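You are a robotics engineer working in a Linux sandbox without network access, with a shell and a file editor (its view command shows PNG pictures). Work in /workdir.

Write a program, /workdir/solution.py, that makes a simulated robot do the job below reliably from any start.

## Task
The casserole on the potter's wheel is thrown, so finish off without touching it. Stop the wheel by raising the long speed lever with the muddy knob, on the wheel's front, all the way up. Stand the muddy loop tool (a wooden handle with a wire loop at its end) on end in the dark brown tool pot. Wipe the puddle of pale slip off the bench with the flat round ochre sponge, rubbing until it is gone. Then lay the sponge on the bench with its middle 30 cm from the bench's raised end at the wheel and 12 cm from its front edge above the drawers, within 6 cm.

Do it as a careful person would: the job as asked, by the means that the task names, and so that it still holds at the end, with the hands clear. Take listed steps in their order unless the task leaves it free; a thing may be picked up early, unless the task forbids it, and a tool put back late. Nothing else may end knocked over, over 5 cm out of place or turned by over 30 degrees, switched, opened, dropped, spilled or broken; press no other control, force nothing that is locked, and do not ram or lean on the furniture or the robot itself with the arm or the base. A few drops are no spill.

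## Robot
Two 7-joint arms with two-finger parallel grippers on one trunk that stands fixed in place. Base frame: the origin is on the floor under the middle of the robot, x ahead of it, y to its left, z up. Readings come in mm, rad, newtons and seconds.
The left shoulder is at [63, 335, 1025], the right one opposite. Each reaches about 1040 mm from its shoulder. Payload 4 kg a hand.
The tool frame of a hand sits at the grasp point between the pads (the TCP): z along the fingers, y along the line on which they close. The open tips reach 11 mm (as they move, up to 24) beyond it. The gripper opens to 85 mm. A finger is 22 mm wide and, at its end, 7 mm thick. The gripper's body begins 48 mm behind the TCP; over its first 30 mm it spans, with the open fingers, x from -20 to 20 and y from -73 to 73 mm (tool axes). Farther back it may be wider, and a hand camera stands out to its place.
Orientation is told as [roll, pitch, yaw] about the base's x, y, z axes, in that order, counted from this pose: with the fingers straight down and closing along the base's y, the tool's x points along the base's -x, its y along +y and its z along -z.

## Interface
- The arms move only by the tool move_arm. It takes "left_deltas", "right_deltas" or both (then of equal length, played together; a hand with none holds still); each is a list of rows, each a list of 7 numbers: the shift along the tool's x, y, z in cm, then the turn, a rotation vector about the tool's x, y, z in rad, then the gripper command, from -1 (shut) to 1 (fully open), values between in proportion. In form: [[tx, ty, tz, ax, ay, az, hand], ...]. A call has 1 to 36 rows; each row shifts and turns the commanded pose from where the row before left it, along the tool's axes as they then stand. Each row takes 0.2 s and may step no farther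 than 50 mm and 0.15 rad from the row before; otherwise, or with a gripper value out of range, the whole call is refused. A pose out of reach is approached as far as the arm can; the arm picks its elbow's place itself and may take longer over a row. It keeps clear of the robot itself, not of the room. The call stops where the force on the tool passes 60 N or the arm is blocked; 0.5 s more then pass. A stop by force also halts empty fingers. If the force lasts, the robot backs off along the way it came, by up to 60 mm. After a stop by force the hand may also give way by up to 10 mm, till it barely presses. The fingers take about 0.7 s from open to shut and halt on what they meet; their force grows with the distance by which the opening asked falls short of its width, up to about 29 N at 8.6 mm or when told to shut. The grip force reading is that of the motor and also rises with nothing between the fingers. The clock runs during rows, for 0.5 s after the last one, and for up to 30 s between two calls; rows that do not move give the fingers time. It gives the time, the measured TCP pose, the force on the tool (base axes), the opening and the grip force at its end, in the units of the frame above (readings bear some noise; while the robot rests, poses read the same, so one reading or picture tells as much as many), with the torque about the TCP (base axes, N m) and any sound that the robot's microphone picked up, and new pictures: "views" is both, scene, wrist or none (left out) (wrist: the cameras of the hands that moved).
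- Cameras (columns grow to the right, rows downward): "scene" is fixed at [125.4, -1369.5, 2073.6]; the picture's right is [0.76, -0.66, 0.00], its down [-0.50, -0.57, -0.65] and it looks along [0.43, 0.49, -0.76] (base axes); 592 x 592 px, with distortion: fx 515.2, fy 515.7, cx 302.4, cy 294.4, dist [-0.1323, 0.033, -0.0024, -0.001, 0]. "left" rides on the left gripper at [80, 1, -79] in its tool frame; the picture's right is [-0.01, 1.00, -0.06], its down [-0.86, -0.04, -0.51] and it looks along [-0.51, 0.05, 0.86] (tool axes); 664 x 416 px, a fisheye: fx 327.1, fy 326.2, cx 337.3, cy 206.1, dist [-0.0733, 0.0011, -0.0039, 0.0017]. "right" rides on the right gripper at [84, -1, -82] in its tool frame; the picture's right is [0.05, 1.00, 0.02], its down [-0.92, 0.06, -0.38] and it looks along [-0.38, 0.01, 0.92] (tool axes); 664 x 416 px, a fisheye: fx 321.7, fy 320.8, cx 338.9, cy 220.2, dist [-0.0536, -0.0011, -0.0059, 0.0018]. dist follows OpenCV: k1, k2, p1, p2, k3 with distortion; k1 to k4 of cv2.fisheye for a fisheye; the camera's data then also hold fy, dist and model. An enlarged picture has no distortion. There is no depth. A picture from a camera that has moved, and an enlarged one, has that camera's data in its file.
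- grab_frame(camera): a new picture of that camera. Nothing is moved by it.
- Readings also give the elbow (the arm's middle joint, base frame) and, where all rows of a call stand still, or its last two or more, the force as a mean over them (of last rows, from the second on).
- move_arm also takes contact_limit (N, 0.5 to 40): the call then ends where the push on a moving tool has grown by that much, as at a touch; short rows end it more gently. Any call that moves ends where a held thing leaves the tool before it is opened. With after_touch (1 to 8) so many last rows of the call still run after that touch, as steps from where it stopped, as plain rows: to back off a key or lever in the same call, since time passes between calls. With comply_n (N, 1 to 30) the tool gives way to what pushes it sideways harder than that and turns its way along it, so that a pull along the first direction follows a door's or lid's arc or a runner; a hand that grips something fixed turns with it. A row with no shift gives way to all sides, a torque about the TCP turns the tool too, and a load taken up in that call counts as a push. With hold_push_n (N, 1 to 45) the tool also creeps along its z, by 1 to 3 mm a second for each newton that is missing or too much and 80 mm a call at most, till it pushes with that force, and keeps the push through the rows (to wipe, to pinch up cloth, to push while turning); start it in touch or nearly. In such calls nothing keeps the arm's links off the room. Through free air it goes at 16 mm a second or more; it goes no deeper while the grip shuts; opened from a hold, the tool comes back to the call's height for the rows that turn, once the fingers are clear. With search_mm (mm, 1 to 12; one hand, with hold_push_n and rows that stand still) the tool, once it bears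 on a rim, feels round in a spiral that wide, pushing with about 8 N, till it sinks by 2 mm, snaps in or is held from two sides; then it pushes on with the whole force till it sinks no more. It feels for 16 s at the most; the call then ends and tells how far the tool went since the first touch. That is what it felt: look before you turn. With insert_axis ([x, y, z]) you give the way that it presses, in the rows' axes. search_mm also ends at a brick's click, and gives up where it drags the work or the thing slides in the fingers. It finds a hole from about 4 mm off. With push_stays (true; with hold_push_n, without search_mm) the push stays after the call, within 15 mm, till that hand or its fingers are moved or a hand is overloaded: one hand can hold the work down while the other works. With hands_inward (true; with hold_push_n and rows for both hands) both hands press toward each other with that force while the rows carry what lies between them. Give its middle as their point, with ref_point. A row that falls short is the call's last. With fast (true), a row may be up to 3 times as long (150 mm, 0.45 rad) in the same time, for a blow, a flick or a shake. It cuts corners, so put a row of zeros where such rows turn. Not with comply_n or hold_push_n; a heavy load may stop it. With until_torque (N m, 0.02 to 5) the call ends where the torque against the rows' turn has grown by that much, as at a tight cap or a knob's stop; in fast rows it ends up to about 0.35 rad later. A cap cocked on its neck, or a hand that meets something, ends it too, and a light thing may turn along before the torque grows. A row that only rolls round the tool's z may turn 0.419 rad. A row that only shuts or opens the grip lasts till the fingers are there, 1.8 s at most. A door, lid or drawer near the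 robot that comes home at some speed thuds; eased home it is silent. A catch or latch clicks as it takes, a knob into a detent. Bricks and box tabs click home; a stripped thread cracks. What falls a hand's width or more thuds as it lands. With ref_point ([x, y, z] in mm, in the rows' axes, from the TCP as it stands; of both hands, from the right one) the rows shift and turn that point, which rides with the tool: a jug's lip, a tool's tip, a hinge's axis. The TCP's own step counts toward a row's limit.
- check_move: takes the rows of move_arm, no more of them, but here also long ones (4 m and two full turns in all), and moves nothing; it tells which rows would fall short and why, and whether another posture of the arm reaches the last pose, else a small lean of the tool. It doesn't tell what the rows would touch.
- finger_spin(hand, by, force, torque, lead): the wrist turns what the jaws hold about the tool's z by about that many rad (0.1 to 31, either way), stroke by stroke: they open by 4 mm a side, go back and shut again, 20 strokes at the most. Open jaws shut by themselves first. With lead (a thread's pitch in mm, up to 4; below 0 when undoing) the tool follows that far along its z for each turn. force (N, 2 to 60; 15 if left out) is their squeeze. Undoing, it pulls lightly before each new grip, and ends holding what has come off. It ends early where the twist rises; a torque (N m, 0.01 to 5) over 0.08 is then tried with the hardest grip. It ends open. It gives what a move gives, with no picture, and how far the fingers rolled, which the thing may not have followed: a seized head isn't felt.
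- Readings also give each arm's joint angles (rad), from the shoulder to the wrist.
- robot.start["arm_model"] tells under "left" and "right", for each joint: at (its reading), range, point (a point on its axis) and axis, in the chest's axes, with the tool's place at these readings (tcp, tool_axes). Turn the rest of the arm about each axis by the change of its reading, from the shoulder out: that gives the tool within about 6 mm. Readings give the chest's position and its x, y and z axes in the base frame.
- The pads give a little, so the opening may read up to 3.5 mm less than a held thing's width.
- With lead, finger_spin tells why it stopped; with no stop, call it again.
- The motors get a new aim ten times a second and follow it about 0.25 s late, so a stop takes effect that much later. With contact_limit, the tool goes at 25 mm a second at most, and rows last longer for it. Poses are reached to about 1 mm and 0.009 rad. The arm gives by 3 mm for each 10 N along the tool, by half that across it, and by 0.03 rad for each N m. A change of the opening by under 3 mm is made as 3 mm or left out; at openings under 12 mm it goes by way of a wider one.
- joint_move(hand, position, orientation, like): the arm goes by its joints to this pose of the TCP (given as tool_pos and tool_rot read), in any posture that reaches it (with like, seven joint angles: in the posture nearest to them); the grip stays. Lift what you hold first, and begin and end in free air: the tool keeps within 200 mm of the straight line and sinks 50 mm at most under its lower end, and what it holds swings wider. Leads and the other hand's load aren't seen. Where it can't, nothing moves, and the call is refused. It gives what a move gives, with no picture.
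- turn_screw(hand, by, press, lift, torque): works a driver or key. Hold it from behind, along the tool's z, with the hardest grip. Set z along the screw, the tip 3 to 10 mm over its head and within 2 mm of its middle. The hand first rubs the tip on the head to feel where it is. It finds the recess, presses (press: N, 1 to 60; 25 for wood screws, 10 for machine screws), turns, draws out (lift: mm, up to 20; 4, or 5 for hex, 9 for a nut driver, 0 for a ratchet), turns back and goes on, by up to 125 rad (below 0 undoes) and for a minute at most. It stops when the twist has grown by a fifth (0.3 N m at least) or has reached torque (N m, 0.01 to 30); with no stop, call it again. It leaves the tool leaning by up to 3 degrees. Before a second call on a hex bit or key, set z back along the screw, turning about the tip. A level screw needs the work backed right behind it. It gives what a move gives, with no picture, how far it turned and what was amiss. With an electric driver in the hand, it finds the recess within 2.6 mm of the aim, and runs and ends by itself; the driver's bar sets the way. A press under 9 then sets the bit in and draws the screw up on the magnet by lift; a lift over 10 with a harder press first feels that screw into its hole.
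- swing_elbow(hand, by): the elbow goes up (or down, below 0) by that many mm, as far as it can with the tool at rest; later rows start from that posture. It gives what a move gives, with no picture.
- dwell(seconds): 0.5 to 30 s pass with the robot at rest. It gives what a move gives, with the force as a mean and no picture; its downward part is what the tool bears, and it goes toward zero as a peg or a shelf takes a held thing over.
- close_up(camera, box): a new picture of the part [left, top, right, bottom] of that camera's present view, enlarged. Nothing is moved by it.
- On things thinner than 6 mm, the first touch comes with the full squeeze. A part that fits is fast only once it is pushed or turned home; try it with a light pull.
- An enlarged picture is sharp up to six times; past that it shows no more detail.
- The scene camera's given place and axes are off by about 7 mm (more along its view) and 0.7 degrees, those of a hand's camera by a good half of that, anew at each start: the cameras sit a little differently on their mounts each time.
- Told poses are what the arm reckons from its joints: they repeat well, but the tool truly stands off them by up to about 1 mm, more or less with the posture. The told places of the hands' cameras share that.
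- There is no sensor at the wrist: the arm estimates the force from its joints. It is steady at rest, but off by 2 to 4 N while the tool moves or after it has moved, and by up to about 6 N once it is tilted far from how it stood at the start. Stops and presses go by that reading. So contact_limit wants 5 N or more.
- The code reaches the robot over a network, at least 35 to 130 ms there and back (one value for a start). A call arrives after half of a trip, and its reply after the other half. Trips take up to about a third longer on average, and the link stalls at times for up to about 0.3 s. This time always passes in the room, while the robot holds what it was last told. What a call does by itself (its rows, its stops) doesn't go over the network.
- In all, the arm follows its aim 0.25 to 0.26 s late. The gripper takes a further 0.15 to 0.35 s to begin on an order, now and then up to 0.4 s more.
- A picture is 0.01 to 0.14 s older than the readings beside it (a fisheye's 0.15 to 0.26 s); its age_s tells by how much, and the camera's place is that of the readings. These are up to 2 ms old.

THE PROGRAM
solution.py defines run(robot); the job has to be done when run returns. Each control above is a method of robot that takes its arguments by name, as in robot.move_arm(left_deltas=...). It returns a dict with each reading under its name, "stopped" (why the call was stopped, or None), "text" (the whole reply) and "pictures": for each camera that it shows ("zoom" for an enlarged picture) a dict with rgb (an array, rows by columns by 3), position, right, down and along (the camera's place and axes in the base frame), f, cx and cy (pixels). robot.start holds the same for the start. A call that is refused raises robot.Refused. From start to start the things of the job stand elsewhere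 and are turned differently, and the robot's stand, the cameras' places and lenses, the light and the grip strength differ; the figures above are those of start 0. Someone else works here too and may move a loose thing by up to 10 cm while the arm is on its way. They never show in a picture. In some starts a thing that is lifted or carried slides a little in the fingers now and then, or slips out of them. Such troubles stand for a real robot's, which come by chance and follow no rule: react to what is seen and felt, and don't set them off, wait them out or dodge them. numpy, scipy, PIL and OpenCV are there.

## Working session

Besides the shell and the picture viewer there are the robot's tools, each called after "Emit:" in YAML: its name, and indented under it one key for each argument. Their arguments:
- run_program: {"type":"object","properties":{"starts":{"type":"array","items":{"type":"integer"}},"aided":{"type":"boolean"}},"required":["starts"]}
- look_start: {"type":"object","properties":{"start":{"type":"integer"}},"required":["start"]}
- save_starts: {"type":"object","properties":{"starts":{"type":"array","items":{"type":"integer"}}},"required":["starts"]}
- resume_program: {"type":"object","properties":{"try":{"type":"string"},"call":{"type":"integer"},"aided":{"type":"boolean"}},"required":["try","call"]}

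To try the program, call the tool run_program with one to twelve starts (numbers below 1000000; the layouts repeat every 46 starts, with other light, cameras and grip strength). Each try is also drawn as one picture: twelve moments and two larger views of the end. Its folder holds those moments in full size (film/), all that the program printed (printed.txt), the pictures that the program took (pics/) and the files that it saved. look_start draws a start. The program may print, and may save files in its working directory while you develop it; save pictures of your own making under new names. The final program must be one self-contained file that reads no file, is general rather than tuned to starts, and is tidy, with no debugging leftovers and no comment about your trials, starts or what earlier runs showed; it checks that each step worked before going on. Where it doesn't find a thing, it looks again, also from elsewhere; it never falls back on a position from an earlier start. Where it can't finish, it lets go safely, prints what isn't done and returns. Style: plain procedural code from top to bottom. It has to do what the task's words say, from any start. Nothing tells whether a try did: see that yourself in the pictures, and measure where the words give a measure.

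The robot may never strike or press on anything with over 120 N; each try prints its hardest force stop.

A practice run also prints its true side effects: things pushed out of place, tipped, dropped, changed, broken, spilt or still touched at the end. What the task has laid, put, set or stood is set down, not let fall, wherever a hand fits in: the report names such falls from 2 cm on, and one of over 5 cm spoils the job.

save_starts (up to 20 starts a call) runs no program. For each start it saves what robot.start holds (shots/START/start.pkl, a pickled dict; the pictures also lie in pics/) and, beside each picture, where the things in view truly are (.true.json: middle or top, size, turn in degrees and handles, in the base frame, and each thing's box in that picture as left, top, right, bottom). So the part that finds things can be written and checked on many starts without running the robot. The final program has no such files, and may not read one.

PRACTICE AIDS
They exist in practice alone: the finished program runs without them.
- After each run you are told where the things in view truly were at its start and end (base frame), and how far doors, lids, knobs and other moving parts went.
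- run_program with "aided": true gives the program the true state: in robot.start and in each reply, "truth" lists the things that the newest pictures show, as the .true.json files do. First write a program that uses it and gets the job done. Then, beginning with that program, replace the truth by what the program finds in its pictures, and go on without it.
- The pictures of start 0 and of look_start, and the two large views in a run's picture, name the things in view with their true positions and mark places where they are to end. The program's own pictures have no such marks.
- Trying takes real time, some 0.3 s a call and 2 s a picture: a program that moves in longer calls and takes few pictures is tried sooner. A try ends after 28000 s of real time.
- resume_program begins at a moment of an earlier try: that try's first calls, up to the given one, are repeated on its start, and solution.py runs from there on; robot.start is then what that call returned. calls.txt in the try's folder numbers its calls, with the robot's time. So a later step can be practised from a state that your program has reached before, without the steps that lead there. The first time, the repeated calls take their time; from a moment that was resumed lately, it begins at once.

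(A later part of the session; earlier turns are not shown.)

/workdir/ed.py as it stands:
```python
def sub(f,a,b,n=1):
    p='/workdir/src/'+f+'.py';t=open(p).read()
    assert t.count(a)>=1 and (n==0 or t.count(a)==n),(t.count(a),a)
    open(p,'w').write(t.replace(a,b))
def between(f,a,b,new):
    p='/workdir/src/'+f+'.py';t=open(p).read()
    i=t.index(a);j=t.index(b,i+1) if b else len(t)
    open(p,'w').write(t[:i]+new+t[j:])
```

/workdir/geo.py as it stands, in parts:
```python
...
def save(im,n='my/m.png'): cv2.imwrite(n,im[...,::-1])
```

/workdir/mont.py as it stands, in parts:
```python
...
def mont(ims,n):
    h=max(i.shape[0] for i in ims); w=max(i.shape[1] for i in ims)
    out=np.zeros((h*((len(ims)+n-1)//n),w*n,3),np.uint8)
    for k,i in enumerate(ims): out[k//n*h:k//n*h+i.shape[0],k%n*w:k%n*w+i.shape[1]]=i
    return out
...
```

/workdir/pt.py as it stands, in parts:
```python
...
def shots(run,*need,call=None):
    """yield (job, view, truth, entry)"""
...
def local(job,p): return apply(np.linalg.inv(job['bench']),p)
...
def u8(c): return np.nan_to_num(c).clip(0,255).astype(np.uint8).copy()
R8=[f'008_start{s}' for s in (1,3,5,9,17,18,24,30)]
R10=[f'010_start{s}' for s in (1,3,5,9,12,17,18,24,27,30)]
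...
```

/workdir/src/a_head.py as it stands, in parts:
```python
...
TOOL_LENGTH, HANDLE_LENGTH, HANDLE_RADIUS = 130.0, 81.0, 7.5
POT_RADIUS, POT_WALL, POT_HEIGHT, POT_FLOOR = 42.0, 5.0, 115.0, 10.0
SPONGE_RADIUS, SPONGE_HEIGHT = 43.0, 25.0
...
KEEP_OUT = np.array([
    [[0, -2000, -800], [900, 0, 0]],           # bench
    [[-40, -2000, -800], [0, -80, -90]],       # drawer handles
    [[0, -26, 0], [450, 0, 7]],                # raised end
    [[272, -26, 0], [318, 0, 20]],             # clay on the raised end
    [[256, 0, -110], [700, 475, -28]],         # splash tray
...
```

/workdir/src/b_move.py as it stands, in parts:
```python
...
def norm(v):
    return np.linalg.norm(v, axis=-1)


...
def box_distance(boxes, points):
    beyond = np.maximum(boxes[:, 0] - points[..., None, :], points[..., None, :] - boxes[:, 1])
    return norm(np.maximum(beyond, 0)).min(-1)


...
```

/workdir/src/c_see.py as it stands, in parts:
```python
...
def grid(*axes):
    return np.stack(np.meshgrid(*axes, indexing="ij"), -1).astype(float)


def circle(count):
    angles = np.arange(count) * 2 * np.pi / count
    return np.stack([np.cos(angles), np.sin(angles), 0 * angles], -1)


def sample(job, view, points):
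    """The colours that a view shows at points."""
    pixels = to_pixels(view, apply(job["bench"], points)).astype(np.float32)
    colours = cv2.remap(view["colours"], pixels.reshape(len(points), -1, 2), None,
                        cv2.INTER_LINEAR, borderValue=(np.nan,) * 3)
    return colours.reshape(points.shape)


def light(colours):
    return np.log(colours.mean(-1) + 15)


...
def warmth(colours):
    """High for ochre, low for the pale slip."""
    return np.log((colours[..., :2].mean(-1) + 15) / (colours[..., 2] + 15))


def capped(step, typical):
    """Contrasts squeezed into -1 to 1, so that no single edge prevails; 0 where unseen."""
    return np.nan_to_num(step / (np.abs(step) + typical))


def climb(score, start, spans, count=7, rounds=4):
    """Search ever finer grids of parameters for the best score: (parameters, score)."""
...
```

```bash
cd /workdir && cat src/d_job.py && cat src/x_exp.py && cat src/z_debug.py && cat build.sh bx.sh
```

```text
# ---------------------------------------------------------------- looking

def look_at(job, what, place, distance, hands=HANDS, aim=18 * DEG):
    """Hold a hand's camera over a place, as nearly overhead as is easy: (hand, picture)."""
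    sight = shift(-np.array([82 - distance * np.sin(aim), 0, distance * np.cos(aim) - 82]))
    choices = list(product(np.arange(-90, 91, 15) * DEG, np.array([-8, 0, 10, 20, 30, 40]) * DEG))
    routes = [[shift(place) @ facing(heading, slant + aim) @ sight] for heading, slant in choices]
    costs = [2 * abs(slant) + 0.2 * abs(heading) for heading, slant in choices]
    hand, _ = approach(job, what, routes, costs, OPEN, hands)
    return hand, picture(job, hand)


def locate_bench(job):
    for hand in HANDS:
        rest(job, hand)
    views = [picture(job, hand) for hand in HANDS]
    job["bench"] = find_bench(job, views)


def feel_bench(job, hand, place):
    width = job["width"][hand] = 36.0
    choices = list(product(np.arange(-90, 91, 15) * DEG, np.array([0, 10, 20, 30]) * DEG))
    downs = [tips_at(place, facing(*choice), width, 12) for choice in choices]
    routes = [[raised(T, 170), T] for T in downs]
    hand, index = approach(job, "the bench", routes, [2 * tilt for _, tilt in choices], width, [hand])
    move(job, hand, [downs[index]])
    idle = job["now"][hand + "_contact_force"][2]
    stopped = move(job, hand, [shift(-24 * Z) @ downs[index]], step=1.5, contact_limit=7)
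    push = job["now"][hand + "_contact_force"][2] - idle
    print("touch", stopped, lowest_tip(pose(job, hand), opening(job, hand)), push, choices[index])
    move(job, hand, [routes[index][0]])


# ---------------------------------------------------------------- the lever

def under_knob(pivot, angle, dip, skew, below=0.0, back=0.0):
    """The pose with the sides of the nearly shut fingers under the knob."""
    knob = shift(pivot) @ turn(X, angle) @ shift([0, (KNOB_FROM + KNOB_TO) / 2, 0])
    return knob @ facing(0, np.pi / 2 - dip) @ turn(X, skew) @ shift([-KNOB_RADIUS - 11 - below, 0, -2 - back])


def raise_lever(job):
    pivot, angle = find_lever(job, None)
    choices = list(product(np.array([15, 25, 35, 45]) * DEG, np.arange(-50, 51, 10) * DEG))
    routes = [[shift([-40, 0, 130]) @ under_knob(pivot, angle, dip + 15 * DEG, skew, 0, 110),
               under_knob(pivot, angle, dip, skew, 12, 65), under_knob(pivot, angle, dip, skew, 12),
               under_knob(pivot, LEVER_UP + 4 * DEG, dip, skew), under_knob(pivot, LEVER_UP, dip, skew, 12, 65)]
              for dip, skew in choices]
    costs = [2 * abs(dip - 22 * DEG) + skew ** 2 for dip, skew in choices]
    hand, index = approach(job, "the lever", routes, costs, 14)
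    dip, skew = choices[index]
    print("lever", hand, dip / DEG, skew / DEG)
    picture(job, hand)
    job["width"][hand] = 14
    move(job, hand, [routes[index][1]])
    picture(job, hand)
    move(job, hand, [routes[index][2]], step=15)
    move(job, hand, [under_knob(pivot, a, dip, skew) for a in np.linspace(angle, LEVER_UP - 6 * DEG, 4)], step=7)
    print(job["now"][hand + "_contact_force"])
    print(move(job, hand, [under_knob(pivot, LEVER_UP + a * DEG, dip, skew) for a in (0, 7)], step=3, contact_limit=13), job["now"][hand + "_contact_force"])
    move(job, hand, [under_knob(pivot, LEVER_UP, dip, skew, 12), routes[index][4]], step=15)
    picture(job, hand)
    print("lever now", true(job, "wheel speed lever")["now"])
    job["width"][hand] = OPEN
    move(job, hand, [routes[index][0]])
    picture(job, hand)


# ---------------------------------------------------------------- the loop tool

def tool_grip(butt, yaw, tilt, cant, width):
    place = butt + (17 + 14 * tilt) * np.array([np.cos(yaw), np.sin(yaw)])
    attitude = turn(Z, yaw) @ turn(X, cant) @ facing(np.pi, -tilt)
    return tips_at(place, attitude, width, 2.0)


def stand_tool(job):
    hand, view = look_at(job, "the bench", [130, -260, 0], 340)
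    job["pot"] = find_pot(job, view)
    butt, yaw = find_tool(job, view)
    zoom(job, hand, [*(butt + 40 * np.array([np.cos(yaw), np.sin(yaw)])), 0], 110)
    feel_bench(job, hand, np.array([70, -100]))
    width = 36.0
    choices = list(product(np.array([-8, 0, 8, 16, 24, 32]) * DEG, np.array([0, -6, 6, -12, 12]) * DEG))
    grips = [tool_grip(butt, yaw, tilt, cant, width) for tilt, cant in choices]
    costs = [2 * abs(tilt - 24 * DEG) + 6 * abs(cant) for tilt, cant in choices]
    hand, index = approach(job, "the loop tool", [[raised(T, 130), T] for T in grips], costs, width)
    print("tool", hand, np.array(choices[index]) / DEG)
    job["width"][hand] = width
    for height in (30, 0):
        view = picture(job, hand)
        butt, yaw = find_tool(job, view)
        print("tool at", butt, yaw)
        grip = tool_grip(butt, yaw, *choices[index], width)
        move(job, hand, [shift(height * Z) @ grip], step=25 if height else 10)
    set_fingers(job, hand, 0)
    print("tool width", opening(job, hand), job["now"][hand + "_contact_force"], lowest_tip(pose(job, hand), opening(job, hand)))
    lying = shift([*butt, HANDLE_RADIUS]) @ turn(Z, yaw)
    held = np.linalg.inv(pose(job, hand)) @ lying
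    print(move(job, hand, [raised(grip, 190)], step=25))
    picture(job, hand)
    report_held(job, hand, held)
    job["load"] = np.array([[*apply(held, s * X), 10, 12] for s in (60, 90, 120)])
    choices = list(product(np.arange(-180, 180, 15) * DEG, np.array([0, 7, 14]) * DEG, (0, 5, 10)))
    def in_pot(heading, lean, gap):
        foot = shift([*job["pot"], POT_FLOOR + gap]) @ turn(Z, heading) @ shift(45 * lean * X) @ turn(Y, np.pi / 2 - lean)
        return foot @ shift(-TOOL_LENGTH * X) @ np.linalg.inv(held)
    routes = [[in_pot(h, l, 170), in_pot(h, l, g)] for h, l, g in choices]
    hand, index = approach(job, "the pot", routes, [0.15 * g + abs(l - 7 * DEG) for _, l, g in choices], 15, [hand])
    heading, lean, gap = choices[index]
    print("pot", heading / DEG, lean / DEG, gap, job["now"]["stopped"])
    for height in (120, 60, gap):
        view = picture(job, hand)
        report_held(job, hand, held)
        job["pot"] = find_pot(job, view)
        print(move(job, hand, [in_pot(heading, lean, height)], step=15 if height > 20 else 8), job["now"][hand + "_contact_force"])
    picture(job, hand)
    report_held(job, hand, held)
    set_fingers(job, hand, 30)
    job["load"] = np.zeros((0, 5))
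    T = pose(job, hand) @ shift(-45 * Z)
    move(job, hand, [T], step=10)
    job["width"][hand] = OPEN
    move(job, hand, [shift(90 * Z) @ T])
    job["pot_filled"] = True
    hand, view = look_at(job, "the pot", [*job["pot"], POT_HEIGHT], 250, [hand])
    print(true(job, "muddy loop tool"), true(job, "brown tool pot"))


def report_held(job, hand, held):
    t = true(job, "muddy loop tool")
    print("  held centre", apply(np.linalg.inv(pose(job, hand) @ held), local(job, t["centre"])).round(1), t["tilt"], t["foot_top_z"], opening(job, hand))


# ---------------------------------------------------------------- the sponge

SQUEEZED = 52.0


def report_sponge(job, hand):
    t = true(job, "muddy round sponge")
    print("  sponge", local(job, t["centre"]).round(), "in hand", apply(np.linalg.inv(pose(job, hand)), local(job, t["centre"])).round(1), "z", [c[2] - job["bench"][2, 3] for c in t["corners"]], t["top_z"] - job["bench"][2, 3], opening(job, hand), job["now"][hand + "_gripper_force"], job["now"][hand + "_contact_force"], "tips %.1f" % lowest_tip(pose(job, hand), opening(job, hand)))


def strokes(job, puddle, attitude):
    """Strokes to and fro over the puddle that keep the hand clear: (poses, share left out)."""
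    T = tips_at([0, 0], attitude, SQUEEZED, 3.0)
    near, far = puddle[:, 0].min(), puddle[:, 0].max()
    inset = min(10.0, (far - near) / 2)
    poses, missed = [], np.ones(len(puddle), bool)
    for x in np.linspace(far - inset, near + inset, int(np.ceil((far - near - 2 * inset) / 24)) + 1):
        across = puddle[np.abs(puddle[:, 0] - x) < 20, 1]
        if len(across) == 0:
            continue
        middle, half = (across.max() + across.min()) / 2, max(15.0, np.ptp(across) / 2 - 8)
        places = np.array([[x, y] for y in np.linspace(middle + half, middle - half, 25)])
        lane = np.array([shift(place) @ T for place in places])
        fine = crowding(job, lane, hand_balls(SQUEEZED)) < 0.4
        if fine.any():
            poses += list(lane[fine][[0, -1] if len(poses) % 4 == 0 else [-1, 0]])
            off = puddle[:, None] - places[fine]
            sideways = off @ T[:2, 1]
            missed &= (norm(off) ** 2 + 1.2 * sideways ** 2).min(1) > 30 ** 2
    return np.array(poses or [shift(puddle.mean(0)) @ T] * 2), missed.mean()


def wipe(job):
    hand, view = look_at(job, "the puddle", [250, -150, 0], 300)
    puddle = find_puddle(job, view)
    sponge = find_sponge(job, view)
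    headings, tilts = np.arange(-120, 121, 10) * DEG, np.arange(0, 61, 6) * DEG
    toil = {}
    for tilt in tilts:
        wipes = [strokes(job, puddle[::5], facing(heading, tilt)) for heading in headings[::2]]
        for hand in HANDS:
            toil[hand, tilt] = min(100 * missed + 3 * stretch(job, hand, poses).max() ** 2 for poses, missed in wipes)
    choices = list(product(headings, tilts))
    grips = [tips_at(sponge, facing(*choice), OPEN, 8) for choice in choices]
    costs = [[3 * tilt + toil[hand, tilt] for _, tilt in choices] for hand in HANDS]
    hand, index = approach(job, "the sponge", [[raised(T, 140), T] for T in grips], costs, OPEN)
    heading, tilt = choices[index]
    print("sponge", hand, heading / DEG, tilt / DEG)
    for height in (35, 8):
        view = picture(job, hand)
        sponge = find_sponge(job, view)
        print(move(job, hand, [tips_at(sponge, facing(heading, tilt), OPEN, height)], step=25 if height > 20 else 5))
    picture(job, hand); report_sponge(job, hand)
    ease_fingers(job, hand, SQUEEZED)
    print(job["now"][hand + "_gripper_force"], job["now"][hand + "_contact_force"])
    print(move(job, hand, [raised(pose(job, hand), 80)], step=20))
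    picture(job, hand); report_sponge(job, hand)
    paths, costs = zip(*[strokes(job, puddle, facing(heading, tilt)) for heading in headings])
    costs = 100 * np.array(costs)
    routes = [[raised(path[0], 70), path[0], path[1], path[-2], path[-1]] for path in paths]
    hand, index = approach(job, "the puddle", routes, costs, SQUEEZED, [hand])
    print("wipe", headings[index] / DEG, costs[index])
    print(move(job, hand, paths[index][:1], step=15), job["now"][hand + "_contact_force"])
    print(move(job, hand, paths[index], step=16))
    picture(job, hand); report_sponge(job, hand)
    print(move(job, hand, [raised(pose(job, hand), 150)]))
    look_at(job, "the puddle", [*puddle.mean(0), 0], 270, [hand], aim=6 * DEG)
    report_sponge(job, hand)
    choices = list(product(headings, [(0, 0), (-15, 0), (-12, 12), (-25, 10)]))
    downs = [tips_at(SPONGE_GOAL + off, facing(heading, tilt), SQUEEZED, 5) for heading, off in choices]
    hand, index = approach(job, "the sponge's place", [[raised(T, 150), T] for T in downs], [norm(off) / 20 for _, off in choices], OPEN, [hand])
    print("lay", choices[index])
    print(move(job, hand, [downs[index]], step=25))
    ease_fingers(job, hand, OPEN)
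    picture(job, hand); report_sponge(job, hand)
    move(job, hand, [shift(25 * Z) @ pose(job, hand)], step=5)
    picture(job, hand); report_sponge(job, hand)
    move(job, hand, [raised(pose(job, hand), 180)])
    picture(job, hand); report_sponge(job, hand)


def run(robot):
    job = {"robot": robot, "now": robot.start, "bench": np.eye(4), "busy": None, "pot": None,
           "pot_filled": False, "width": dict.fromkeys(HANDS, OPEN), "load": np.zeros((0, 5))}
    locate_bench(job)
    raise_lever(job)
    stand_tool(job)
    wipe(job)
def run(robot):
    job = {"robot": robot, "now": robot.start, "bench": np.eye(4), "busy": None, "pot": None,
           "pot_filled": False, "width": dict.fromkeys(HANDS, OPEN), "load": np.zeros((0, 5))}
    locate_bench(job)
    key = tuple(int(v) for v in true(job, "pottery bench")["top"][:2])
    least, off, depth, shut, pitch = PARS[key]
    print(PARS[key])
    global SQUEEZED
    SQUEEZED = shut
    job["pot"] = find_pot(job, None); job["pot_filled"] = True
    sponge = find_sponge(job, None); puddle = find_puddle(job, None)
    headings, tilts = np.arange(-120, 121, 10) * DEG, np.arange(least, 61, 6) * DEG
    choices = list(product(headings, tilts))
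    def at(place, heading, tilt, width, height, back=0):
        return tips_at(place - (off + back) * np.array([np.cos(heading), np.sin(heading)]), facing(heading, tilt), width, height)
    grips = [at(sponge, *choice, OPEN, depth) for choice in choices]
    hand, index = approach(job, "the sponge", [[raised(T, 120), T] for T in grips], [3 * t + .5 * abs(h) for h, t in choices], OPEN)
    heading, tilt = choices[index]
    print("sponge", hand, heading / DEG, tilt / DEG)
    move(job, hand, [at(sponge, heading, tilt, OPEN, 32, 14)], step=20)
    picture(job, hand)
    sponge = find_sponge(job, None)
    print(move(job, hand, [at(sponge, heading, tilt, OPEN, 32, 14), at(sponge, heading, tilt, OPEN, depth, 12), at(sponge, heading, tilt, OPEN, depth)], step=7))
    ease_fingers(job, hand, shut)
    picture(job, hand); report_sponge(job, hand)
    print(move(job, hand, [at(sponge, heading, tilt, shut, 25)], step=10))
    picture(job, hand); report_sponge(job, hand)
    wt = tilt - pitch * DEG
    heading = np.clip(heading, -30 * DEG, 30 * DEG)
    path = []
    for k, x in enumerate(np.linspace(272, 180, 5)):
        path += [at(np.array([x, y]), heading, wt, shut, 1.5) for y in ((-105, -228) if k % 2 == 0 else (-228, -105))]
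    print(move(job, hand, [shift(25 * Z) @ path[0], path[0]], step=15), job["now"][hand + "_contact_force"])
    print(move(job, hand, path[:5], step=18), job["now"][hand + "_contact_force"])
    c = robot.start["pictures"]["scene"]
    def scene(p, r):
        Q = (apply(job["bench"], p) - c["position"]) @ np.array([c["right"], c["down"], c["along"]]).T
        u, v = c["cx"] + c["f"] * Q[0] / Q[2] * .985, c["cy"] + c["f"] * Q[1] / Q[2] * .985
        r *= c["f"] / Q[2]
        robot.close_up(camera="scene", box=[int(u - r), int(v - r), int(u + r), int(v + r)])
    scene([226, -120, 10], 110)
    print(move(job, hand, path[5:], step=18), job["now"][hand + "_contact_force"])
    picture(job, hand); report_sponge(job, hand)
    print(move(job, hand, [shift(22 * Z) @ path[-1], at(np.array([105, -220]), heading, tilt, shut, 25), at(SPONGE_GOAL - [15, 0], heading, tilt, shut, 25)], step=20))
    picture(job, hand); report_sponge(job, hand)
    print(move(job, hand, [at(SPONGE_GOAL - [15, 0], heading, tilt, shut, depth)], step=10))
    ease_fingers(job, hand, OPEN)
    move(job, hand, [at(SPONGE_GOAL - [15, 0], heading, tilt, OPEN, depth + 2, 15), at(SPONGE_GOAL - [15, 0], heading, tilt, OPEN, 35, 20)], step=6)
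    picture(job, hand); report_sponge(job, hand)
    move(job, hand, [raised(pose(job, hand), 180)])
    look_at(job, "the puddle", [*puddle.mean(0), 0], 300, [hand])
    scene([226, -170, 0], 110)

PARS={(661, -737): (0, 22, 6, 45, 0), (641, -754): (15, 22, 4, 45, 10), (1222, -419): (24, 22, 4, 40, 10), (1039, -621): (30, 22, 3.5, 40, 10), (956, -414): (24, 22, 5, 50, 0), (796, -737): (18, 22, 5, 35, 5), (281, -1015): (12, 22, 4, 30, 15), (595, -710): (12, 19, 6, 52, 8), (885, -641): (30, 22, 3.5, 45, 5), (742, -594): (12, 17, 5, 45, 8)}
# ---- development logging
_run = run
def run(robot):
    import pickle, sys, time
    np.set_printoptions(precision=1, suppress=True, linewidth=200)
    log = []
    def keep(name, kw, r):
        r2 = {k: v for k, v in r.items() if k != "pictures"}
        r2["pictures"] = {c: {**p, "rgb": cv2.imencode(".png", p["rgb"])[1]} for c, p in r["pictures"].items()}
        f, names, bench = sys._getframe(2), [], None
        while f:
            names.append(f.f_code.co_name)
            if bench is None and "job" in f.f_locals: bench = f.f_locals["job"]["bench"].copy()
            f = f.f_back
        log.append({"call": name, "kw": kw, "reply": r2, "stack": names, "bench": bench})
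    class Spy:
        start, Refused = robot.start, robot.Refused
        def __getattr__(self, name):
            def call(**kw):
                try:
                    r = getattr(robot, name)(**kw)
                except robot.Refused as e:
                    print("   REFUSED", name, e); log.append({"call": name, "kw": kw, "reply": {"pictures": {}}, "stack": [], "bench": None}); raise
                keep(name, kw, r)
                odd = [l for l in r["text"].split("\n") if not l.startswith(("left_", "right_", "chest", "time_s", "left joints", "right joints", "stops so", "taken")) and "of its own" not in l]
                if odd: print("   #%d t=%s %s" % (len(log) - 1, r.get("time_s"), name), " | ".join(odd)[:230])
                return r
            return call
    keep("start", {}, robot.start)
    t = time.process_time()
    try:
        _run(Spy())
    finally:
        pickle.dump(log, open("log.pkl", "wb"))
        print("cpu %.1f" % (time.process_time() - t))


_run2 = run
def run(robot):
    import contextlib, io
    text = io.StringIO()
    try:
        with contextlib.redirect_stdout(text):
            _run2(robot)
    finally:
        open("out.txt", "w").write(text.getvalue())
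        print("\n".join(l for l in text.getvalue().split("\n") if l.startswith(("Not", "Done", "The "))))
#!/bin/bash
# build.sh [final]
cd /workdir
python - "$@" <<'P'
import sys
final=len(sys.argv)>1
parts=['a_head','b_move','c_see','d_job']+([] if final else ['z_debug'])
t='\n\n'.join(open(f'src/{p}.py').read() for p in parts)
if final: t=''.join(l for l in t.splitlines(True) if not l.rstrip().endswith('#dbg'))
open('solution.py','w').write(t)
P
#!/bin/bash
cd /workdir; for p in a_head b_move c_see d_job x_exp z_debug; do cat src/$p.py; echo; echo; done > solution.py
```

```bash
cd /workdir && cat pt.py lg.py ed.py pm.py && cat mock.py mockall.sh && ls runs
```

```text
import pickle,time,glob
from lg import load
import geo
from geo import save,mont
for _p in ('a_head','b_move','c_see'): exec(compile(open(f'/workdir/src/{_p}.py').read(),_p,'exec'))
np.set_printoptions(precision=1,suppress=True,linewidth=200)
def true_bench(T):
    T={t['name']:t for t in T} if isinstance(T,list) else T
    b=np.array(T['pottery bench']['top']); d=np.array(T['wheel speed lever']['pivot'])-b
    return shift(b)@turn(Z,np.arctan2(d[1],d[0])-np.arctan2(823,-112.5))@shift([-350,680,0])
def fake(now,bench,**k):
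    return {'now':now,'bench':bench,'load':np.zeros((0,5)),'camera_error':dict.fromkeys(HANDS,np.zeros(3)),'pot':None,**k}
_c={}
def shots(run,*need,call=None):
    """yield (job, view, truth, entry)"""
    if run not in _c: _c.clear(); _c[run]=load(run)
    L=_c[run]; B=true_bench(L[0]['reply']['truth']) if 'truth' in L[0]['reply'] else None; truth={}
    for n,e in enumerate(L):
        r=e['reply']; e['n']=n
        if 'left_tool_pos' in r: now=r
        truth={**truth,**{t['name']:t for t in r.get('truth',[])}}
        if all((w[1:] not in e['stack']) if w[0]=='!' else (w in e['stack']) for w in need) and (call is None or e['call']==call):
            for c,p in r['pictures'].items():
                job=fake(now,B if B is not None else e['bench'],**{'camera_error':calib(run),**e.get('job',{})})
                yield job,make_view(job,p,e['kw'].get('camera',c)),truth,e
import os
def calib(run):
    f=f'/workdir/my/cal_{run.split("start")[1]}.pkl'
    if not os.path.exists(f):
        L=_c[run]; pickle.dump({h:camera_error(h,[L[0]['reply']]) for h in HANDS},open(f,'wb'))
    return pickle.load(open(f,'rb'))
def local(job,p): return apply(np.linalg.inv(job['bench']),p)
def err(B,T):
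    D=np.linalg.inv(T)@B; return np.array([*D[:3,3],np.arctan2(D[1,0],D[0,0])/DEG])
def u8(c): return np.nan_to_num(c).clip(0,255).astype(np.uint8).copy()
R8=[f'008_start{s}' for s in (1,3,5,9,17,18,24,30)]
R10=[f'010_start{s}' for s in (1,3,5,9,12,17,18,24,27,30)]
def true_tool(job,tr):
    t=tr['muddy loop tool']; yaw=t['yaw']*DEG-np.arctan2(job['bench'][1,0],job['bench'][0,0])
    return local(job,t['centre'])[:2]-65*np.array([np.cos(yaw),np.sin(yaw)]),yaw
import pickle,cv2,glob,numpy as np
def load(run):
    L=pickle.load(open(glob.glob(f'/workdir/runs/{run}')[0]+'/log.pkl','rb'))
    for e in L:
        for c,p in e['reply']['pictures'].items():
            p['rgb']=cv2.imdecode(p['rgb'],1)
    return L
def sub(f,a,b,n=1):
    p='/workdir/src/'+f+'.py';t=open(p).read()
    assert t.count(a)>=1 and (n==0 or t.count(a)==n),(t.count(a),a)
    open(p,'w').write(t.replace(a,b))
def between(f,a,b,new):
    p='/workdir/src/'+f+'.py';t=open(p).read()
    i=t.index(a);j=t.index(b,i+1) if b else len(t)
    open(p,'w').write(t[:i]+new+t[j:])
import sys,glob,cv2,os
from mont import mont
d=sys.argv[1]; sc=float(sys.argv[2]); n=int(sys.argv[3])
fs=[f for p in sys.argv[4:] for f in sorted(glob.glob(f'runs/{d}/pics/{p}*.png'))]
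ims=[]
for f in fs:
    i=cv2.resize(cv2.imread(f),None,fx=sc,fy=sc,interpolation=cv2.INTER_AREA); cv2.putText(i,f.split('/')[1][9:]+' '+os.path.basename(f)[:-4],(3,15),0,.5,(255,255,0)); ims.append(i)
cv2.imwrite('my/m.png',mont(ims,n))
import sys,pickle,numpy as np,time,io,contextlib
import solution as S
from tab2 import truth
from scipy.spatial.transform import Rotation as Rot
np.set_printoptions(precision=2,suppress=True,linewidth=200)
class Mock:
    class Refused(Exception): pass
    def __init__(s,n,yaw=None):
        s.start=pickle.load(open(f'shots/{n}/start.pkl','rb')); th=truth(n)
        if yaw is not None: th['muddy loop tool']['yaw']=yaw
        s.start['truth']=list(th.values())
        s.j={'robot':s,'now':s.start,'bench':np.eye(4)};s.q={h:np.array([s.start[h+'_joint angles']]) for h in S.HANDS};s.w={h:85 for h in S.HANDS};s.t=0;s.sw=[]
    def r(s):
        r=dict(s.start)
        for h in S.HANDS:
            T=S.arm_chain(s.j,h,s.q[h])[0][0]
            r[h+'_tool_pos']=list(T[:3,3]);r[h+'_tool_rot']=list(Rot.from_matrix(T[:3,:3]@S.FINGERS_DOWN).as_euler('xyz'));r[h+'_joint angles']=list(s.q[h][0]);r[h+'_gripper_width']=s.w[h]
        return r
    def grab_frame(s,**k): return s.r()
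    def close_up(s,**k): return s.r()
    def joint_move(s,hand,position,orientation,like):
        d=np.abs(s.q[hand]-like).max();s.t+=3.2*d+.5;s.sw.append(hand[0]+'%.1f'%d);s.q[hand]=np.array([like]);return s.r()
    def move_arm(s,**k):
        for h in S.HANDS:
            if h+'_deltas' in k:
                T=S.arm_chain(s.j,h,s.q[h])[0][0];lo,hi=np.transpose(s.start['arm_model'][h]['range'])
                for row in k[h+'_deltas']:
                    assert np.linalg.norm(row[:3])<=5 and np.linalg.norm(row[3:6])<=.15
                    D=S.shift(np.array(row[:3])*10);D[:3,:3]=Rot.from_rotvec(row[3:6]).as_matrix();T=T@D
                    s.q[h]=S.solve(s.j,h,s.q[h],T[None],4);s.w[h]=max(14,(row[6]+1)*42.5);s.t+=.2
                    if (s.q[h]<lo).any() or (s.q[h]>hi).any(): s.sw.append('LIMIT')
                s.t+=.5
        return s.r()
if __name__=='__main__':
  for n in map(int,sys.argv[1:]):
    m=Mock(n);t=time.time();o=io.StringIO()
    try:
        with contextlib.redirect_stdout(o): S._run(m)
    except S.Unfinished as e: print('FAIL',e)
    print(n,'cpu %.0f sim %.0f'%(time.time()-t,m.t),' '.join(m.sw),'|',' | '.join(l[:38] for l in o.getvalue().split('\n') if l.startswith(('lever l','lever r','tool l','tool r','pot','sponge','wipe'))))
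OMP_NUM_THREADS=1 python mock.py $(seq 0 16) > my/o1 2>&1 & OMP_NUM_THREADS=1 python mock.py $(seq 17 33) > my/o2 2>&1; wait; cat my/o1 my/o2 | sed -E 's/([0-9]\.[0-9])[0-9]+/\1/g; s/\.0//g; s/ None//; s/left/L/g; s/right/R/g'
002_start1
004_start1
005_start7
006_start3
007_start7
008_start1
008_start17
008_start18
008_start24
008_start3
008_start30
008_start5
008_start9
009_start18
009_start24
009_start5
010_start1
010_start12
010_start17
010_start18
010_start24
010_start27
010_start3
010_start30
010_start5
010_start9
```

```bash
cd /workdir && cat geo.py mont.py tab2.py | head -90; nproc; cat > t1.py <<'E'
from pt import *
ims=[]
for run in R8:
    for job,view,tr,e in shots(run,'stand_tool','look_at',call='grab_frame'):
        g=grid(np.arange(420,-60,-1.5),np.arange(20,-640,-1.5),[5])[:,:,0]
        im=u8(sample(job,view,g)); cv2.putText(im,run[9:]+view['camera'],(3,15),0,.5,(0,255,255)); ims.append(im); break
save(mont(ims,3),'a') if False else cv2.imwrite('my/a.png',mont(ims,3)[...,::-1])
E
python t1.py
```

```text
import numpy as np,cv2,json,pickle
from tab2 import truth,frame
from mont import mont
np.set_printoptions(precision=1,suppress=True,linewidth=200)
def project(c,P):
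    Q=(np.asarray(P,float)-c['position'])@np.array([c['right'],c['down'],c['along']]).T
    x,y,z=Q[...,0],Q[...,1],Q[...,2]
    m=c.get('model'); k=c.get('dist')
    if m=='fisheye':
        r=np.hypot(x,y)+1e-9; t=np.arctan2(r,z); t2=t*t
        s=t*(1+t2*(k[0]+t2*(k[1]+t2*(k[2]+t2*k[3]))))/r
        u,v=x*s,y*s
    else:
        z=np.maximum(z,1e-3);u,v=x/z,y/z
        if m=='radial':
            r2=u*u+v*v; s=1+r2*(k[0]+r2*(k[1]+r2*k[4]))
            u,v=u*s+2*k[2]*u*v+k[3]*(r2+2*u*u),v*s+k[2]*(r2+2*v*v)+2*k[3]*u*v
    return np.stack([c['cx']+c['f']*u,c['cy']+c.get('fy',c['f'])*v],-1)
def ray(c,uv):
    uv=np.asarray(uv,float)
    u=(uv[...,0]-c['cx'])/c['f'];v=(uv[...,1]-c['cy'])/c.get('fy',c['f'])
    m=c.get('model'); k=c.get('dist')
    if m=='fisheye':
        d=np.hypot(u,v)+1e-9;t=d.copy()
        for _ in range(12):
            t2=t*t;t=d/(1+t2*(k[0]+t2*(k[1]+t2*(k[2]+t2*k[3]))))
        q=np.stack([u/d*np.sin(t),v/d*np.sin(t),np.cos(t)],-1)
    else:
        if m=='radial':
            a,b=u,v
            for _ in range(12):
                r2=u*u+v*v; s=1+r2*(k[0]+r2*(k[1]+r2*k[4]))
                u,v=(a-2*k[2]*u*v-k[3]*(r2+2*u*u))/s,(b-k[2]*(r2+2*v*v)-2*k[3]*u*v)/s
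        q=np.stack([u,v,np.ones_like(u)],-1);q/=np.linalg.norm(q,axis=-1,keepdims=True)
    return q@np.array([c['right'],c['down'],c['along']])
def bench(s):
    b,a=frame(truth(s))
    R=np.array([[np.cos(a),-np.sin(a),0],[np.sin(a),np.cos(a),0],[0,0,1]])
    return b+R@[-350,680,0],R
def inb(c,B):
    o,R=B;c=dict(c)
    c['position']=R.T@(c['position']-o)
    for k in('right','down','along'):c[k]=R.T@c[k]
    return c
def ortho(c,x0,x1,y0,y1,z=0,res=1,grid=50):
    X,Y=np.meshgrid(np.arange(x0,x1,res),np.arange(y0,y1,res),indexing='ij')
    uv=project(c,np.stack([X,Y,X*0+z],-1)).astype(np.float32)
    im=cv2.remap(c['rgb'],uv[...,0],uv[...,1],cv2.INTER_CUBIC)
    if grid:
        for x in range(int(np.ceil(x0/grid))*grid,x1,grid):
            for y in range(int(np.ceil(y0/grid))*grid,y1,grid):
                cv2.drawMarker(im,(int((y-y0)/res),int((x-x0)/res)),(0,0,255),0,5)
            cv2.putText(im,str(x),(0,int((x-x0)/res)),0,0.4,(0,0,255))
        for y in range(int(np.ceil(y0/grid))*grid,y1,grid): cv2.putText(im,str(y),(int((y-y0)/res),10),0,0.4,(0,0,255))
    return im
def tri(*obs):
    A=np.zeros((3,3));b=np.zeros(3)
    for c,uv in obs:
        d=ray(c,uv);M=np.eye(3)-np.outer(d,d);A+=M;b+=M@c['position']
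    return np.linalg.solve(A,b)
def save(im,n='my/m.png'): cv2.imwrite(n,im[...,::-1])
import pickle,sys,numpy as np,cv2
def mont(ims,n):
    h=max(i.shape[0] for i in ims); w=max(i.shape[1] for i in ims)
    out=np.zeros((h*((len(ims)+n-1)//n),w*n,3),np.uint8)
    for k,i in enumerate(ims): out[k//n*h:k//n*h+i.shape[0],k%n*w:k%n*w+i.shape[1]]=i
    return out
if __name__=='__main__':
    cam=sys.argv[1]; ss=list(map(int,sys.argv[2:]))
    ims=[]
    for s in ss:
        i=pickle.load(open(f'shots/{s}/start.pkl','rb'))['pictures'][cam]['rgb'].copy()
        cv2.putText(i,str(s),(5,25),0,0.9,(0,255,255),2); ims.append(i)
    cv2.imwrite('my/m.png',mont(ims,3)[...,::-1])
import json,glob,pickle,sys,numpy as np
np.set_printoptions(precision=0,suppress=True,linewidth=200)
def truth(s):
    th={}
    for c in ['scene','left','right']:
        for t in json.load(open(f'shots/{s}/pics/000_{c}.true.json'))['things']: th[t['name']]=t
    return th
def frame(th):
    b=np.array(th['pottery bench']['top']); p=np.array(th['wheel speed lever']['pivot'])
    d=p-b
    a=np.arctan2(d[1],d[0])-np.arctan2(823,-112.5)
    return b,a
if __name__=='__main__':
  for s in sorted(int(p.split('/')[1]) for p in glob.glob('shots/*')):
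    th=truth(s)
    if 'wheel speed lever' not in th: print(s,'no lever'); continue
2
```

View /workdir/my/a.png

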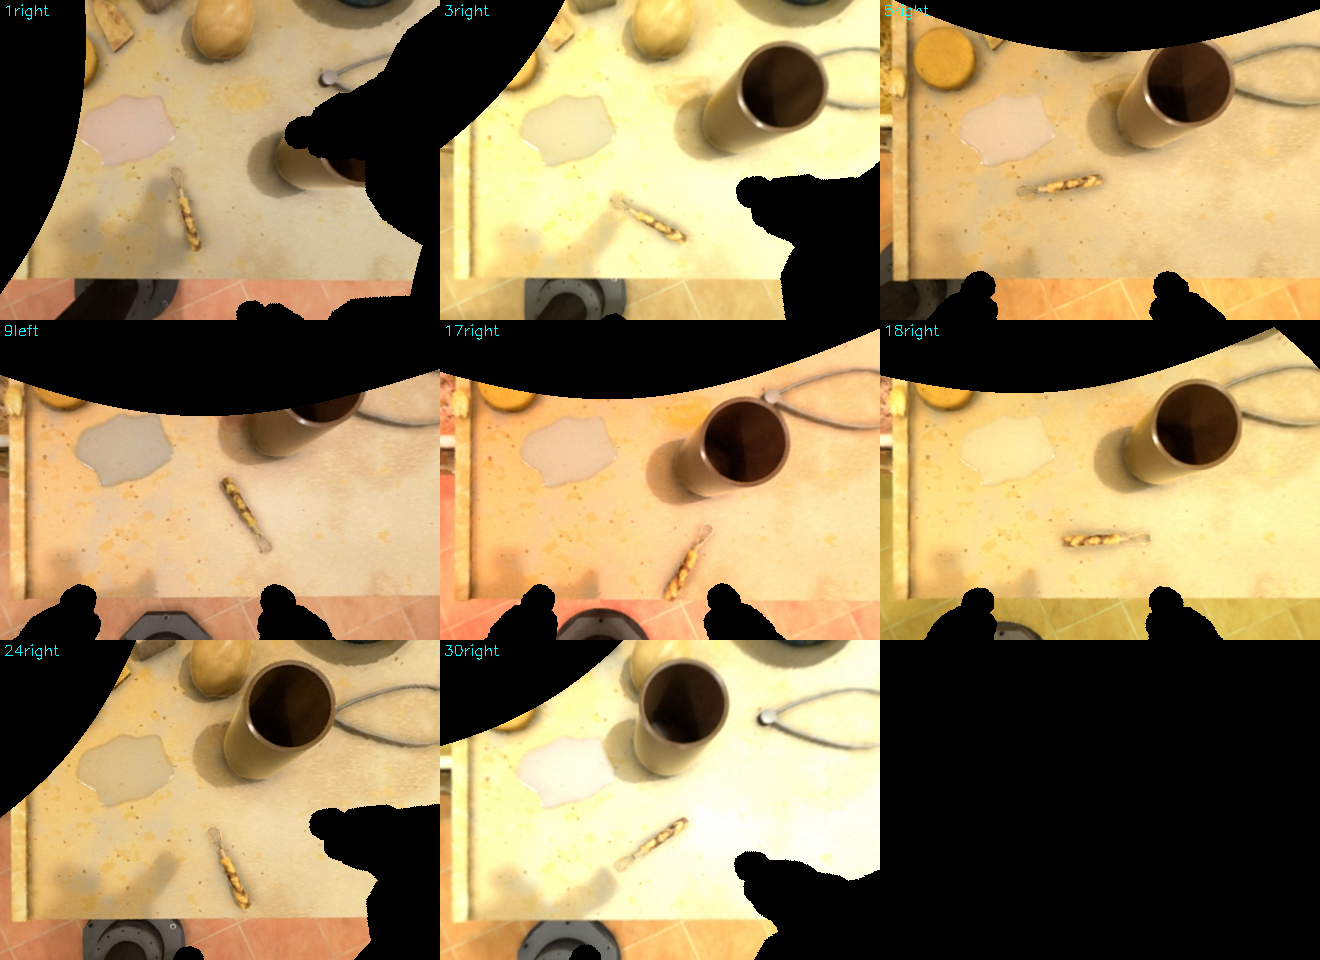

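```bash
cd /workdir && python - <<'E'
from ed import *
sub('a_head','POT_RADIUS, POT_WALL, POT_HEIGHT, POT_FLOOR = 42.0,','POT_RADIUS, POT_WALL, POT_HEIGHT, POT_FLOOR = 47.0,')
open('src/c_see.py','a').write('''

# ---------------------------------------------------------------- finding the pot and the sponge

def find_disc(job, view, measure, radius, height):
    """The level disc over the bench on which the measure is higher than around it, or None."""
    def steps(centres, depth):
        inner, outer = (measure(sample(job, view, centres[:, None] + (radius + side) * circle(36)))
                        for side in (-depth, depth))
        return capped(inner - outer, 0.4)

    best, _ = climb(lambda rows: steps(rows, 9.0).sum(1), [230, -350, height], [230, 330, 0], 100, 1)
    best, _ = climb(lambda rows: (steps(rows, 5.0) + steps(rows, 2.0)).sum(1), best, [9, 9, 0], 7, 3)
    job["dbg"] = best, np.sort(steps(best[None], 9.0)[0])[[3, 7, 11, 18]]  #dbg
    return best[:2] if (steps(best[None], 9.0) > 0.25).mean() > 0.7 else None


def find_pot(job, view):
    return find_disc(job, view, lambda colours: -light(colours), POT_RADIUS - POT_WALL, POT_HEIGHT)


def find_sponge(job, view):
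    return find_disc(job, view, warmth, SPONGE_RADIUS, 0.6 * SPONGE_HEIGHT)
''')
E
cat > t2.py <<'E'
from pt import *
import sys
np.set_printoptions(precision=2)
for run in R8+R10:
  out={'p':[], 's':[]}
  for job,view,tr,e in shots(run,call='grab_frame'):
    if not ('look_at' in e['stack'] or 'locate_bench' in e['stack']): continue
    for k,f,name in (('p',find_pot,'brown tool pot'),('s',find_sponge,'muddy round sponge')):
        r=f(job,view); t=local(job,tr[name]['centre'])[:2]; b,q=job['dbg']
        out[k].append('%s%.0f(%d,%d)'%('' if r is not None else '~',norm(b[:2]-t),q[2]*100,q[3]*100))
  print(run[1:3],run[9:],'POT',' '.join(out['p']),' | SPG',' '.join(out['s']))
E
time python t2.py
```

```text
08 1 POT 13(56,60) 4(59,74) 312(27,68) 3(60,80) 3(74,79) 2(74,81)  | SPG 15(55,60) 5(48,53) ~233(28,41) ~234(27,42) 1(58,60) ~564(20,45)
08 3 POT 8(61,67) 2(73,76) 2(79,79) 2(73,77) 2(75,81) ~277(5,45)  | SPG 558(40,41) 11(38,42) ~430(17,33) ~233(22,36) 2(41,44) ~238(22,29)
08 5 POT ~404(0,0) 129(35,53) 2(74,77) 1(58,77) 1(74,79) ~3(0,72)  | SPG ~335(0,0) 9(51,56) 4(55,57) 6(54,57) 2(55,58) ~344(9,28)
08 9 POT ~369(0,2) 196(55,57) 306(43,50) 3(73,78) 3(66,75) ~5(0,0)  | SPG ~15(0,0) ~332(23,28) ~318(0,25) 6(50,54) 5(52,56) 309(28,37)
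08 17 POT 99(43,50) ~366(5,71) 3(78,79) 5(74,77) 171(47,51) 152(51,54)  | SPG 227(42,47) 6(50,51) ~385(14,36) ~235(0,42) 1(49,51) ~217(29,53)
08 18 POT ~372(0,0) 3(69,73) 3(78,79) 2(66,75) 5(68,75) ~88(4,48)  | SPG ~275(6,10) 295(51,54) ~394(9,42) 7(49,53) 2(53,55) 225(27,44)
08 24 POT ~177(45,62) 2(72,76) 2(79,79) 2(77,80) 116(50,54) 1(77,80)  | SPG 1(42,51) 5(52,57) 351(38,47) 223(38,39) 1(56,59) ~337(22,36)
08 30 POT ~277(0,0) 6(73,73) 1(79,80) 2(71,76) 3(80,81) 1(80,81)  | SPG ~277(7,11) 12(39,47) ~201(21,28) 2(46,47) 3(46,49) ~133(19,36)
10 1 POT 13(56,60) 4(59,74) ~355(1,66)  | SPG 15(55,60) 5(48,53) 1(61,61)
10 3 POT 9(62,67) 2(73,76) 2(79,80)  | SPG 561(40,42) 10(37,41) 168(29,34)
10 5 POT ~404(0,0) 129(26,55) ~299(11,34)  | SPG ~335(0,0) 11(52,57) 3(60,62)
10 9 POT ~369(0,2) 196(55,57) 6(78,79)  | SPG ~15(0,0) ~332(23,28) ~8(0,44)
10 12 POT ~165(0,0) 7(71,75) 2(72,78)  | SPG ~5(0,0) 10(32,54) ~7(0,58)
10 17 POT 231(43,62) ~366(4,70) 2(74,80)  | SPG 228(45,50) 7(48,52) ~3(0,61)
10 18 POT ~372(0,0) 3(69,73) 3(75,77)  | SPG ~275(6,10) 295(51,54) 135(28,43)
10 24 POT 177(51,63) 2(73,76) 1(80,81)  | SPG 1(38,50) 4(51,57) ~4(2,65)
10 27 POT ~237(0,0) 5(72,74) 1(78,79)  | SPG ~173(5,9) 325(38,46) ~4(27,72)
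10 30 POT ~292(0,1) 6(72,74) 1(80,81)  | SPG ~273(7,11) 12(38,47) ~3(0,0)
real	0m18.225s
user	0m17.152s
sys	0m1.752s
```

```bash
cd /workdir && cat > t2.py <<'E'
from pt import *
import sys
np.set_printoptions(precision=2)
rows={k:[] for k in ('potin','potout','spg','spgout','ball','wall')}
names=None
for run in R8+R10:
  for job,view,tr,e in shots(run,call='grab_frame'):
    if not ('look_at' in e['stack'] or 'locate_bench' in e['stack']): continue
    if names is None or len(tr)>len(names): names={k:local(job,t.get('centre',t.get('top',[0,0,0]))).round().tolist() for k,t in tr.items()}
    top=np.nanmedian(sample(job,view,grid(np.arange(20,330,10),np.arange(-600,-40,10),[0])[:,:,0]),(0,1))
    p=local(job,tr['brown tool pot']['centre']); s=local(job,tr['muddy round sponge']['centre'])
    for k,pts in (('potin',[*p[:2],115]+33*circle(36)),('potout',[*p[:2],115]+50*circle(36)),('spg',[*s[:2],20]+30*circle(36)),('spgout',[*s[:2],15]+55*circle(36)),('ball',[373,-310,40]+25*circle(36))):
        c=sample(job,view,pts[None])[0]
        if np.isnan(c).mean()<.2: rows[k].append([np.nanmedian(light(c))-light(top),np.nanmedian(warmth(c))-warmth(top),np.nanstd(warmth(c)),np.nanstd(light(c))])
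for k,v in rows.items(): print(k,len(v)); print(np.nanpercentile(v,[0,5,25,50,75,95,100],axis=0).T)
print(names)
E
time python t2.py 2>&1 | grep -v Warn
```

```text
  return np.nanmean(a, axis, out=out, keepdims=keepdims)
potin 49
[[-1.93 -1.85 -1.65 -1.53 -1.42 -0.94 -0.63]
 [ 0.04  0.06  0.29  0.38  0.46  0.5   0.63]
 [ 0.05  0.06  0.1   0.13  0.19  0.3   0.36]
 [ 0.1   0.14  0.26  0.34  0.42  0.65  0.75]]
potout 49
[[-0.64 -0.4  -0.23 -0.05 -0.    0.03  0.16]
 [-0.11 -0.09 -0.05 -0.01  0.05  0.19  0.27]
 [ 0.06  0.09  0.11  0.14  0.18  0.21  0.25]
 [ 0.14  0.15  0.25  0.31  0.38  0.44  0.46]]
spg 41
[[-0.43 -0.29 -0.24 -0.21 -0.17 -0.15  0.09]
 [-0.11  0.18  0.54  0.61  0.65  0.71  0.72]
 [ 0.01  0.02  0.03  0.03  0.04  0.4   0.47]
 [ 0.01  0.01  0.01  0.02  0.04  0.27  0.33]]
spgout 39
[[-0.37 -0.31 -0.22 -0.17 -0.12 -0.07 -0.03]
 [-0.06  0.    0.13  0.17  0.2   0.31  0.55]
 [ 0.07  0.07  0.09  0.11  0.18  0.4   0.43]
 [ 0.08  0.12  0.14  0.18  0.23  0.32  0.33]]
ball 47
[[-0.34 -0.32 -0.2  -0.16 -0.13 -0.1  -0.04]
 [ 0.22  0.28  0.32  0.35  0.37  0.44  0.48]
 [ 0.02  0.03  0.04  0.06  0.08  0.12  0.13]
 [ 0.01  0.02  0.04  0.06  0.08  0.57  0.65]]
wall 0
nan
{'wheel speed lever': [257.0, 180.0, -159.0], 'muddy loop tool': [239.0, -432.0, 69.0], 'brown tool pot': [237.0, -415.0, 57.0], 'muddy round sponge': [328.0, -81.0, 11.0], 'pottery bench': [350.0, -680.0, 0.0], 'dry clay crumb': [389.0, 72.0, -79.0], 'wet clay dab': [294.0, -11.0, 13.0], 'wet clay casserole': [469.0, 251.0, 48.0], 'muddy throwing bat': [469.0, 251.0, -32.0], 'wheel head': [469.0, 251.0, -45.0], 'wheel power switch': [269.0, 61.0, -220.0], 'wheel reverse switch': [269.0, -9.0, -221.0], 'square wooden rib': [471.0, -35.0, 2.0], 'middle-sized clay ball': [372.0, -309.0, 31.0], 'calliper leg': [283.0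, -566.0, 8.0], 'pointed wooden rib': [388.0, -145.0, 3.0], 'top bench drawer': [206.0, -433.0, -140.0], 'lid callipers': [324.0, -582.0, 3.0], 'plaster block': [455.0, -201.0, 17.0], 'small clay lump': [443.0, -125.0, 14.0], 'small clay ball': [489.0, -334.0, 28.0], 'dry clay scrap': [505.0, -103.0, 4.0], 'dry clay chip': [395.0, 45.0, -78.0], 'middle bench drawer': [206.0, -433.0, -337.0], 'banding wheel top': [490.0, -529.0, 73.0], 'banding wheel': [490.0, -529.0, 25.0], 'big clay ball': [630.0, -319.0, 37.0], 'wet clay scrap': [505.0, -57.0, 5.0]}
real	0m2.860s
user	0m2.948s
sys	0m0.112s
```

```bash
cd /workdir && python - <<'E'
from ed import *
between('c_see','def find_disc',None,'''def bench_colour(job, view):
    colours = sample(job, view, grid(range(20, 330, 10), range(-600, -40, 10), [0])).reshape(-1, 3)
    colours = colours[np.isfinite(colours[:, 0])]
    return np.median(colours, 0) if len(colours) else np.full(3, np.nan)


def find_disc(job, view, measure, least, radius, height):
    """The level disc whose measure tops its surroundings', and the bench's by `least`, or None."""
    floor = measure(bench_colour(job, view)) + least

    def steps(centres, depth, floor):
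        inner, outer = (measure(sample(job, view, centres[:, None] + (radius + side) * circle(36)))
                        for side in (-depth, depth))
        return capped(inner - np.maximum(outer, floor), least)

    def score(centres):
        return np.maximum(steps(centres, 9.0, floor), 0).sum(1) * (box_distance(KEEP_OUT, centres) > 0)

    best, _ = climb(score, [230, -350, height], [230, 330, 0], 100, 1)
    best, _ = climb(lambda rows: sum(steps(rows, depth, -np.inf) for depth in (2.0, 5.0)).sum(1),
                    best, [9, 9, 0], 7, 3)
    job["dbg"] = best, np.sort(steps(best[None], 9.0, floor)[0])[[3, 7, 11, 18]]  #dbg
    return best[:2] if (steps(best[None], 9.0, floor) > 0.2).mean() > 0.6 else None


def find_pot(job, view):
    return find_disc(job, view, lambda c: -light(c), 0.55, POT_RADIUS - POT_WALL, POT_HEIGHT)


def find_sponge(job, view):
    return find_disc(job, view, lambda c: warmth(c) + 0.3 * light(c), 0.2, SPONGE_RADIUS, 15.0)
''')
E
cat > t2.py <<'E'
from pt import *
import sys
np.set_printoptions(precision=2)
for run in R8+R10:
  out={'p':[], 's':[]}
  for job,view,tr,e in shots(run,call='grab_frame'):
    if not ('look_at' in e['stack'] or 'locate_bench' in e['stack']): continue
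    for k,f,name in (('p',find_pot,'brown tool pot'),('s',find_sponge,'muddy round sponge')):
        r=f(job,view); t=local(job,tr[name]['centre'])[:2]; b,q=job['dbg']
        out[k].append('%s%.0f(%d,%d)'%('' if r is not None else '~',norm(b[:2]-t),q[2]*100,q[3]*100) if r is not None or norm(b[:2]-t)<20 else '-')
  print(run[1:3],run[9:],'POT',' '.join(out['p']),' | SPG',' '.join(out['s']))
E
time python t2.py
```

```text
08 1 POT 18(28,35) 4(33,55) 312(23,61) 3(7,65) 3(64,67) 2(66,68)  | SPG 14(68,69) 3(61,62) ~9(0,0) - 2(69,70) -
08 3 POT 8(47,54) 2(59,62) 2(63,66) 2(60,63) 2(66,68) -  | SPG 5(36,38) 9(47,48) ~9(0,0) - 1(46,48) -
08 5 POT - ~8(0,0) 2(56,60) 1(15,60) 1(64,67) ~3(0,64)  | SPG - 7(63,65) 3(67,67) 5(66,67) 1(65,66) -
08 9 POT - - 306(19,21) 3(59,63) 3(57,61) ~5(0,0)  | SPG - - ~4(0,0) 5(59,61) 5(63,64) -
08 17 POT 100(34,41) 366(-6,42) 3(63,67) 5(57,59) - ~4(0,0)  | SPG ~11(7,48) 6(65,66) ~10(0,0) - 1(63,65) -
08 18 POT - 2(58,60) 3(62,65) 2(49,59) 5(59,61) ~2(0,0)  | SPG - - ~6(0,0) 6(63,64) 2(63,64) ~18(1,18)
08 24 POT 177(11,37) 2(59,65) 2(66,69) 2(65,66) 139(0,32) 1(60,65)  | SPG 1(53,55) 4(67,68) - ~6(0,0) 1(67,68) -
08 30 POT - 6(54,59) 1(67,68) 2(56,62) 3(67,68) 1(69,70)  | SPG - 12(56,61) ~9(0,0) 1(62,63) 3(62,64) -
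10 1 POT 18(28,35) 4(33,55) 355(1,58)  | SPG 14(68,69) 3(61,62) 1(56,57)
10 3 POT 9(51,55) 2(59,63) 2(66,67)  | SPG 4(37,38) 8(47,48) ~3(0,28)
10 5 POT - - -  | SPG - 9(63,64) 3(63,65)
10 9 POT - - 6(63,65)  | SPG - - 9(0,56)
10 12 POT - 7(57,59) 2(64,65)  | SPG ~5(0,0) 10(57,60) ~6(0,53)
10 17 POT 100(28,40) - 2(64,65)  | SPG 12(16,50) 6(65,65) ~3(0,63)
10 18 POT - 2(58,60) 3(60,62)  | SPG - - ~3(0,0)
10 24 POT 177(15,41) 2(59,65) 1(67,68)  | SPG 2(54,56) 4(66,68) 4(2,64)
10 27 POT - 5(60,61) 1(63,65)  | SPG - ~6(0,0) 4(49,76)
10 30 POT - 6(54,60) 1(68,70)  | SPG - 11(57,61) ~3(0,0)
real	0m18.441s
user	0m17.724s
sys	0m1.444s
```

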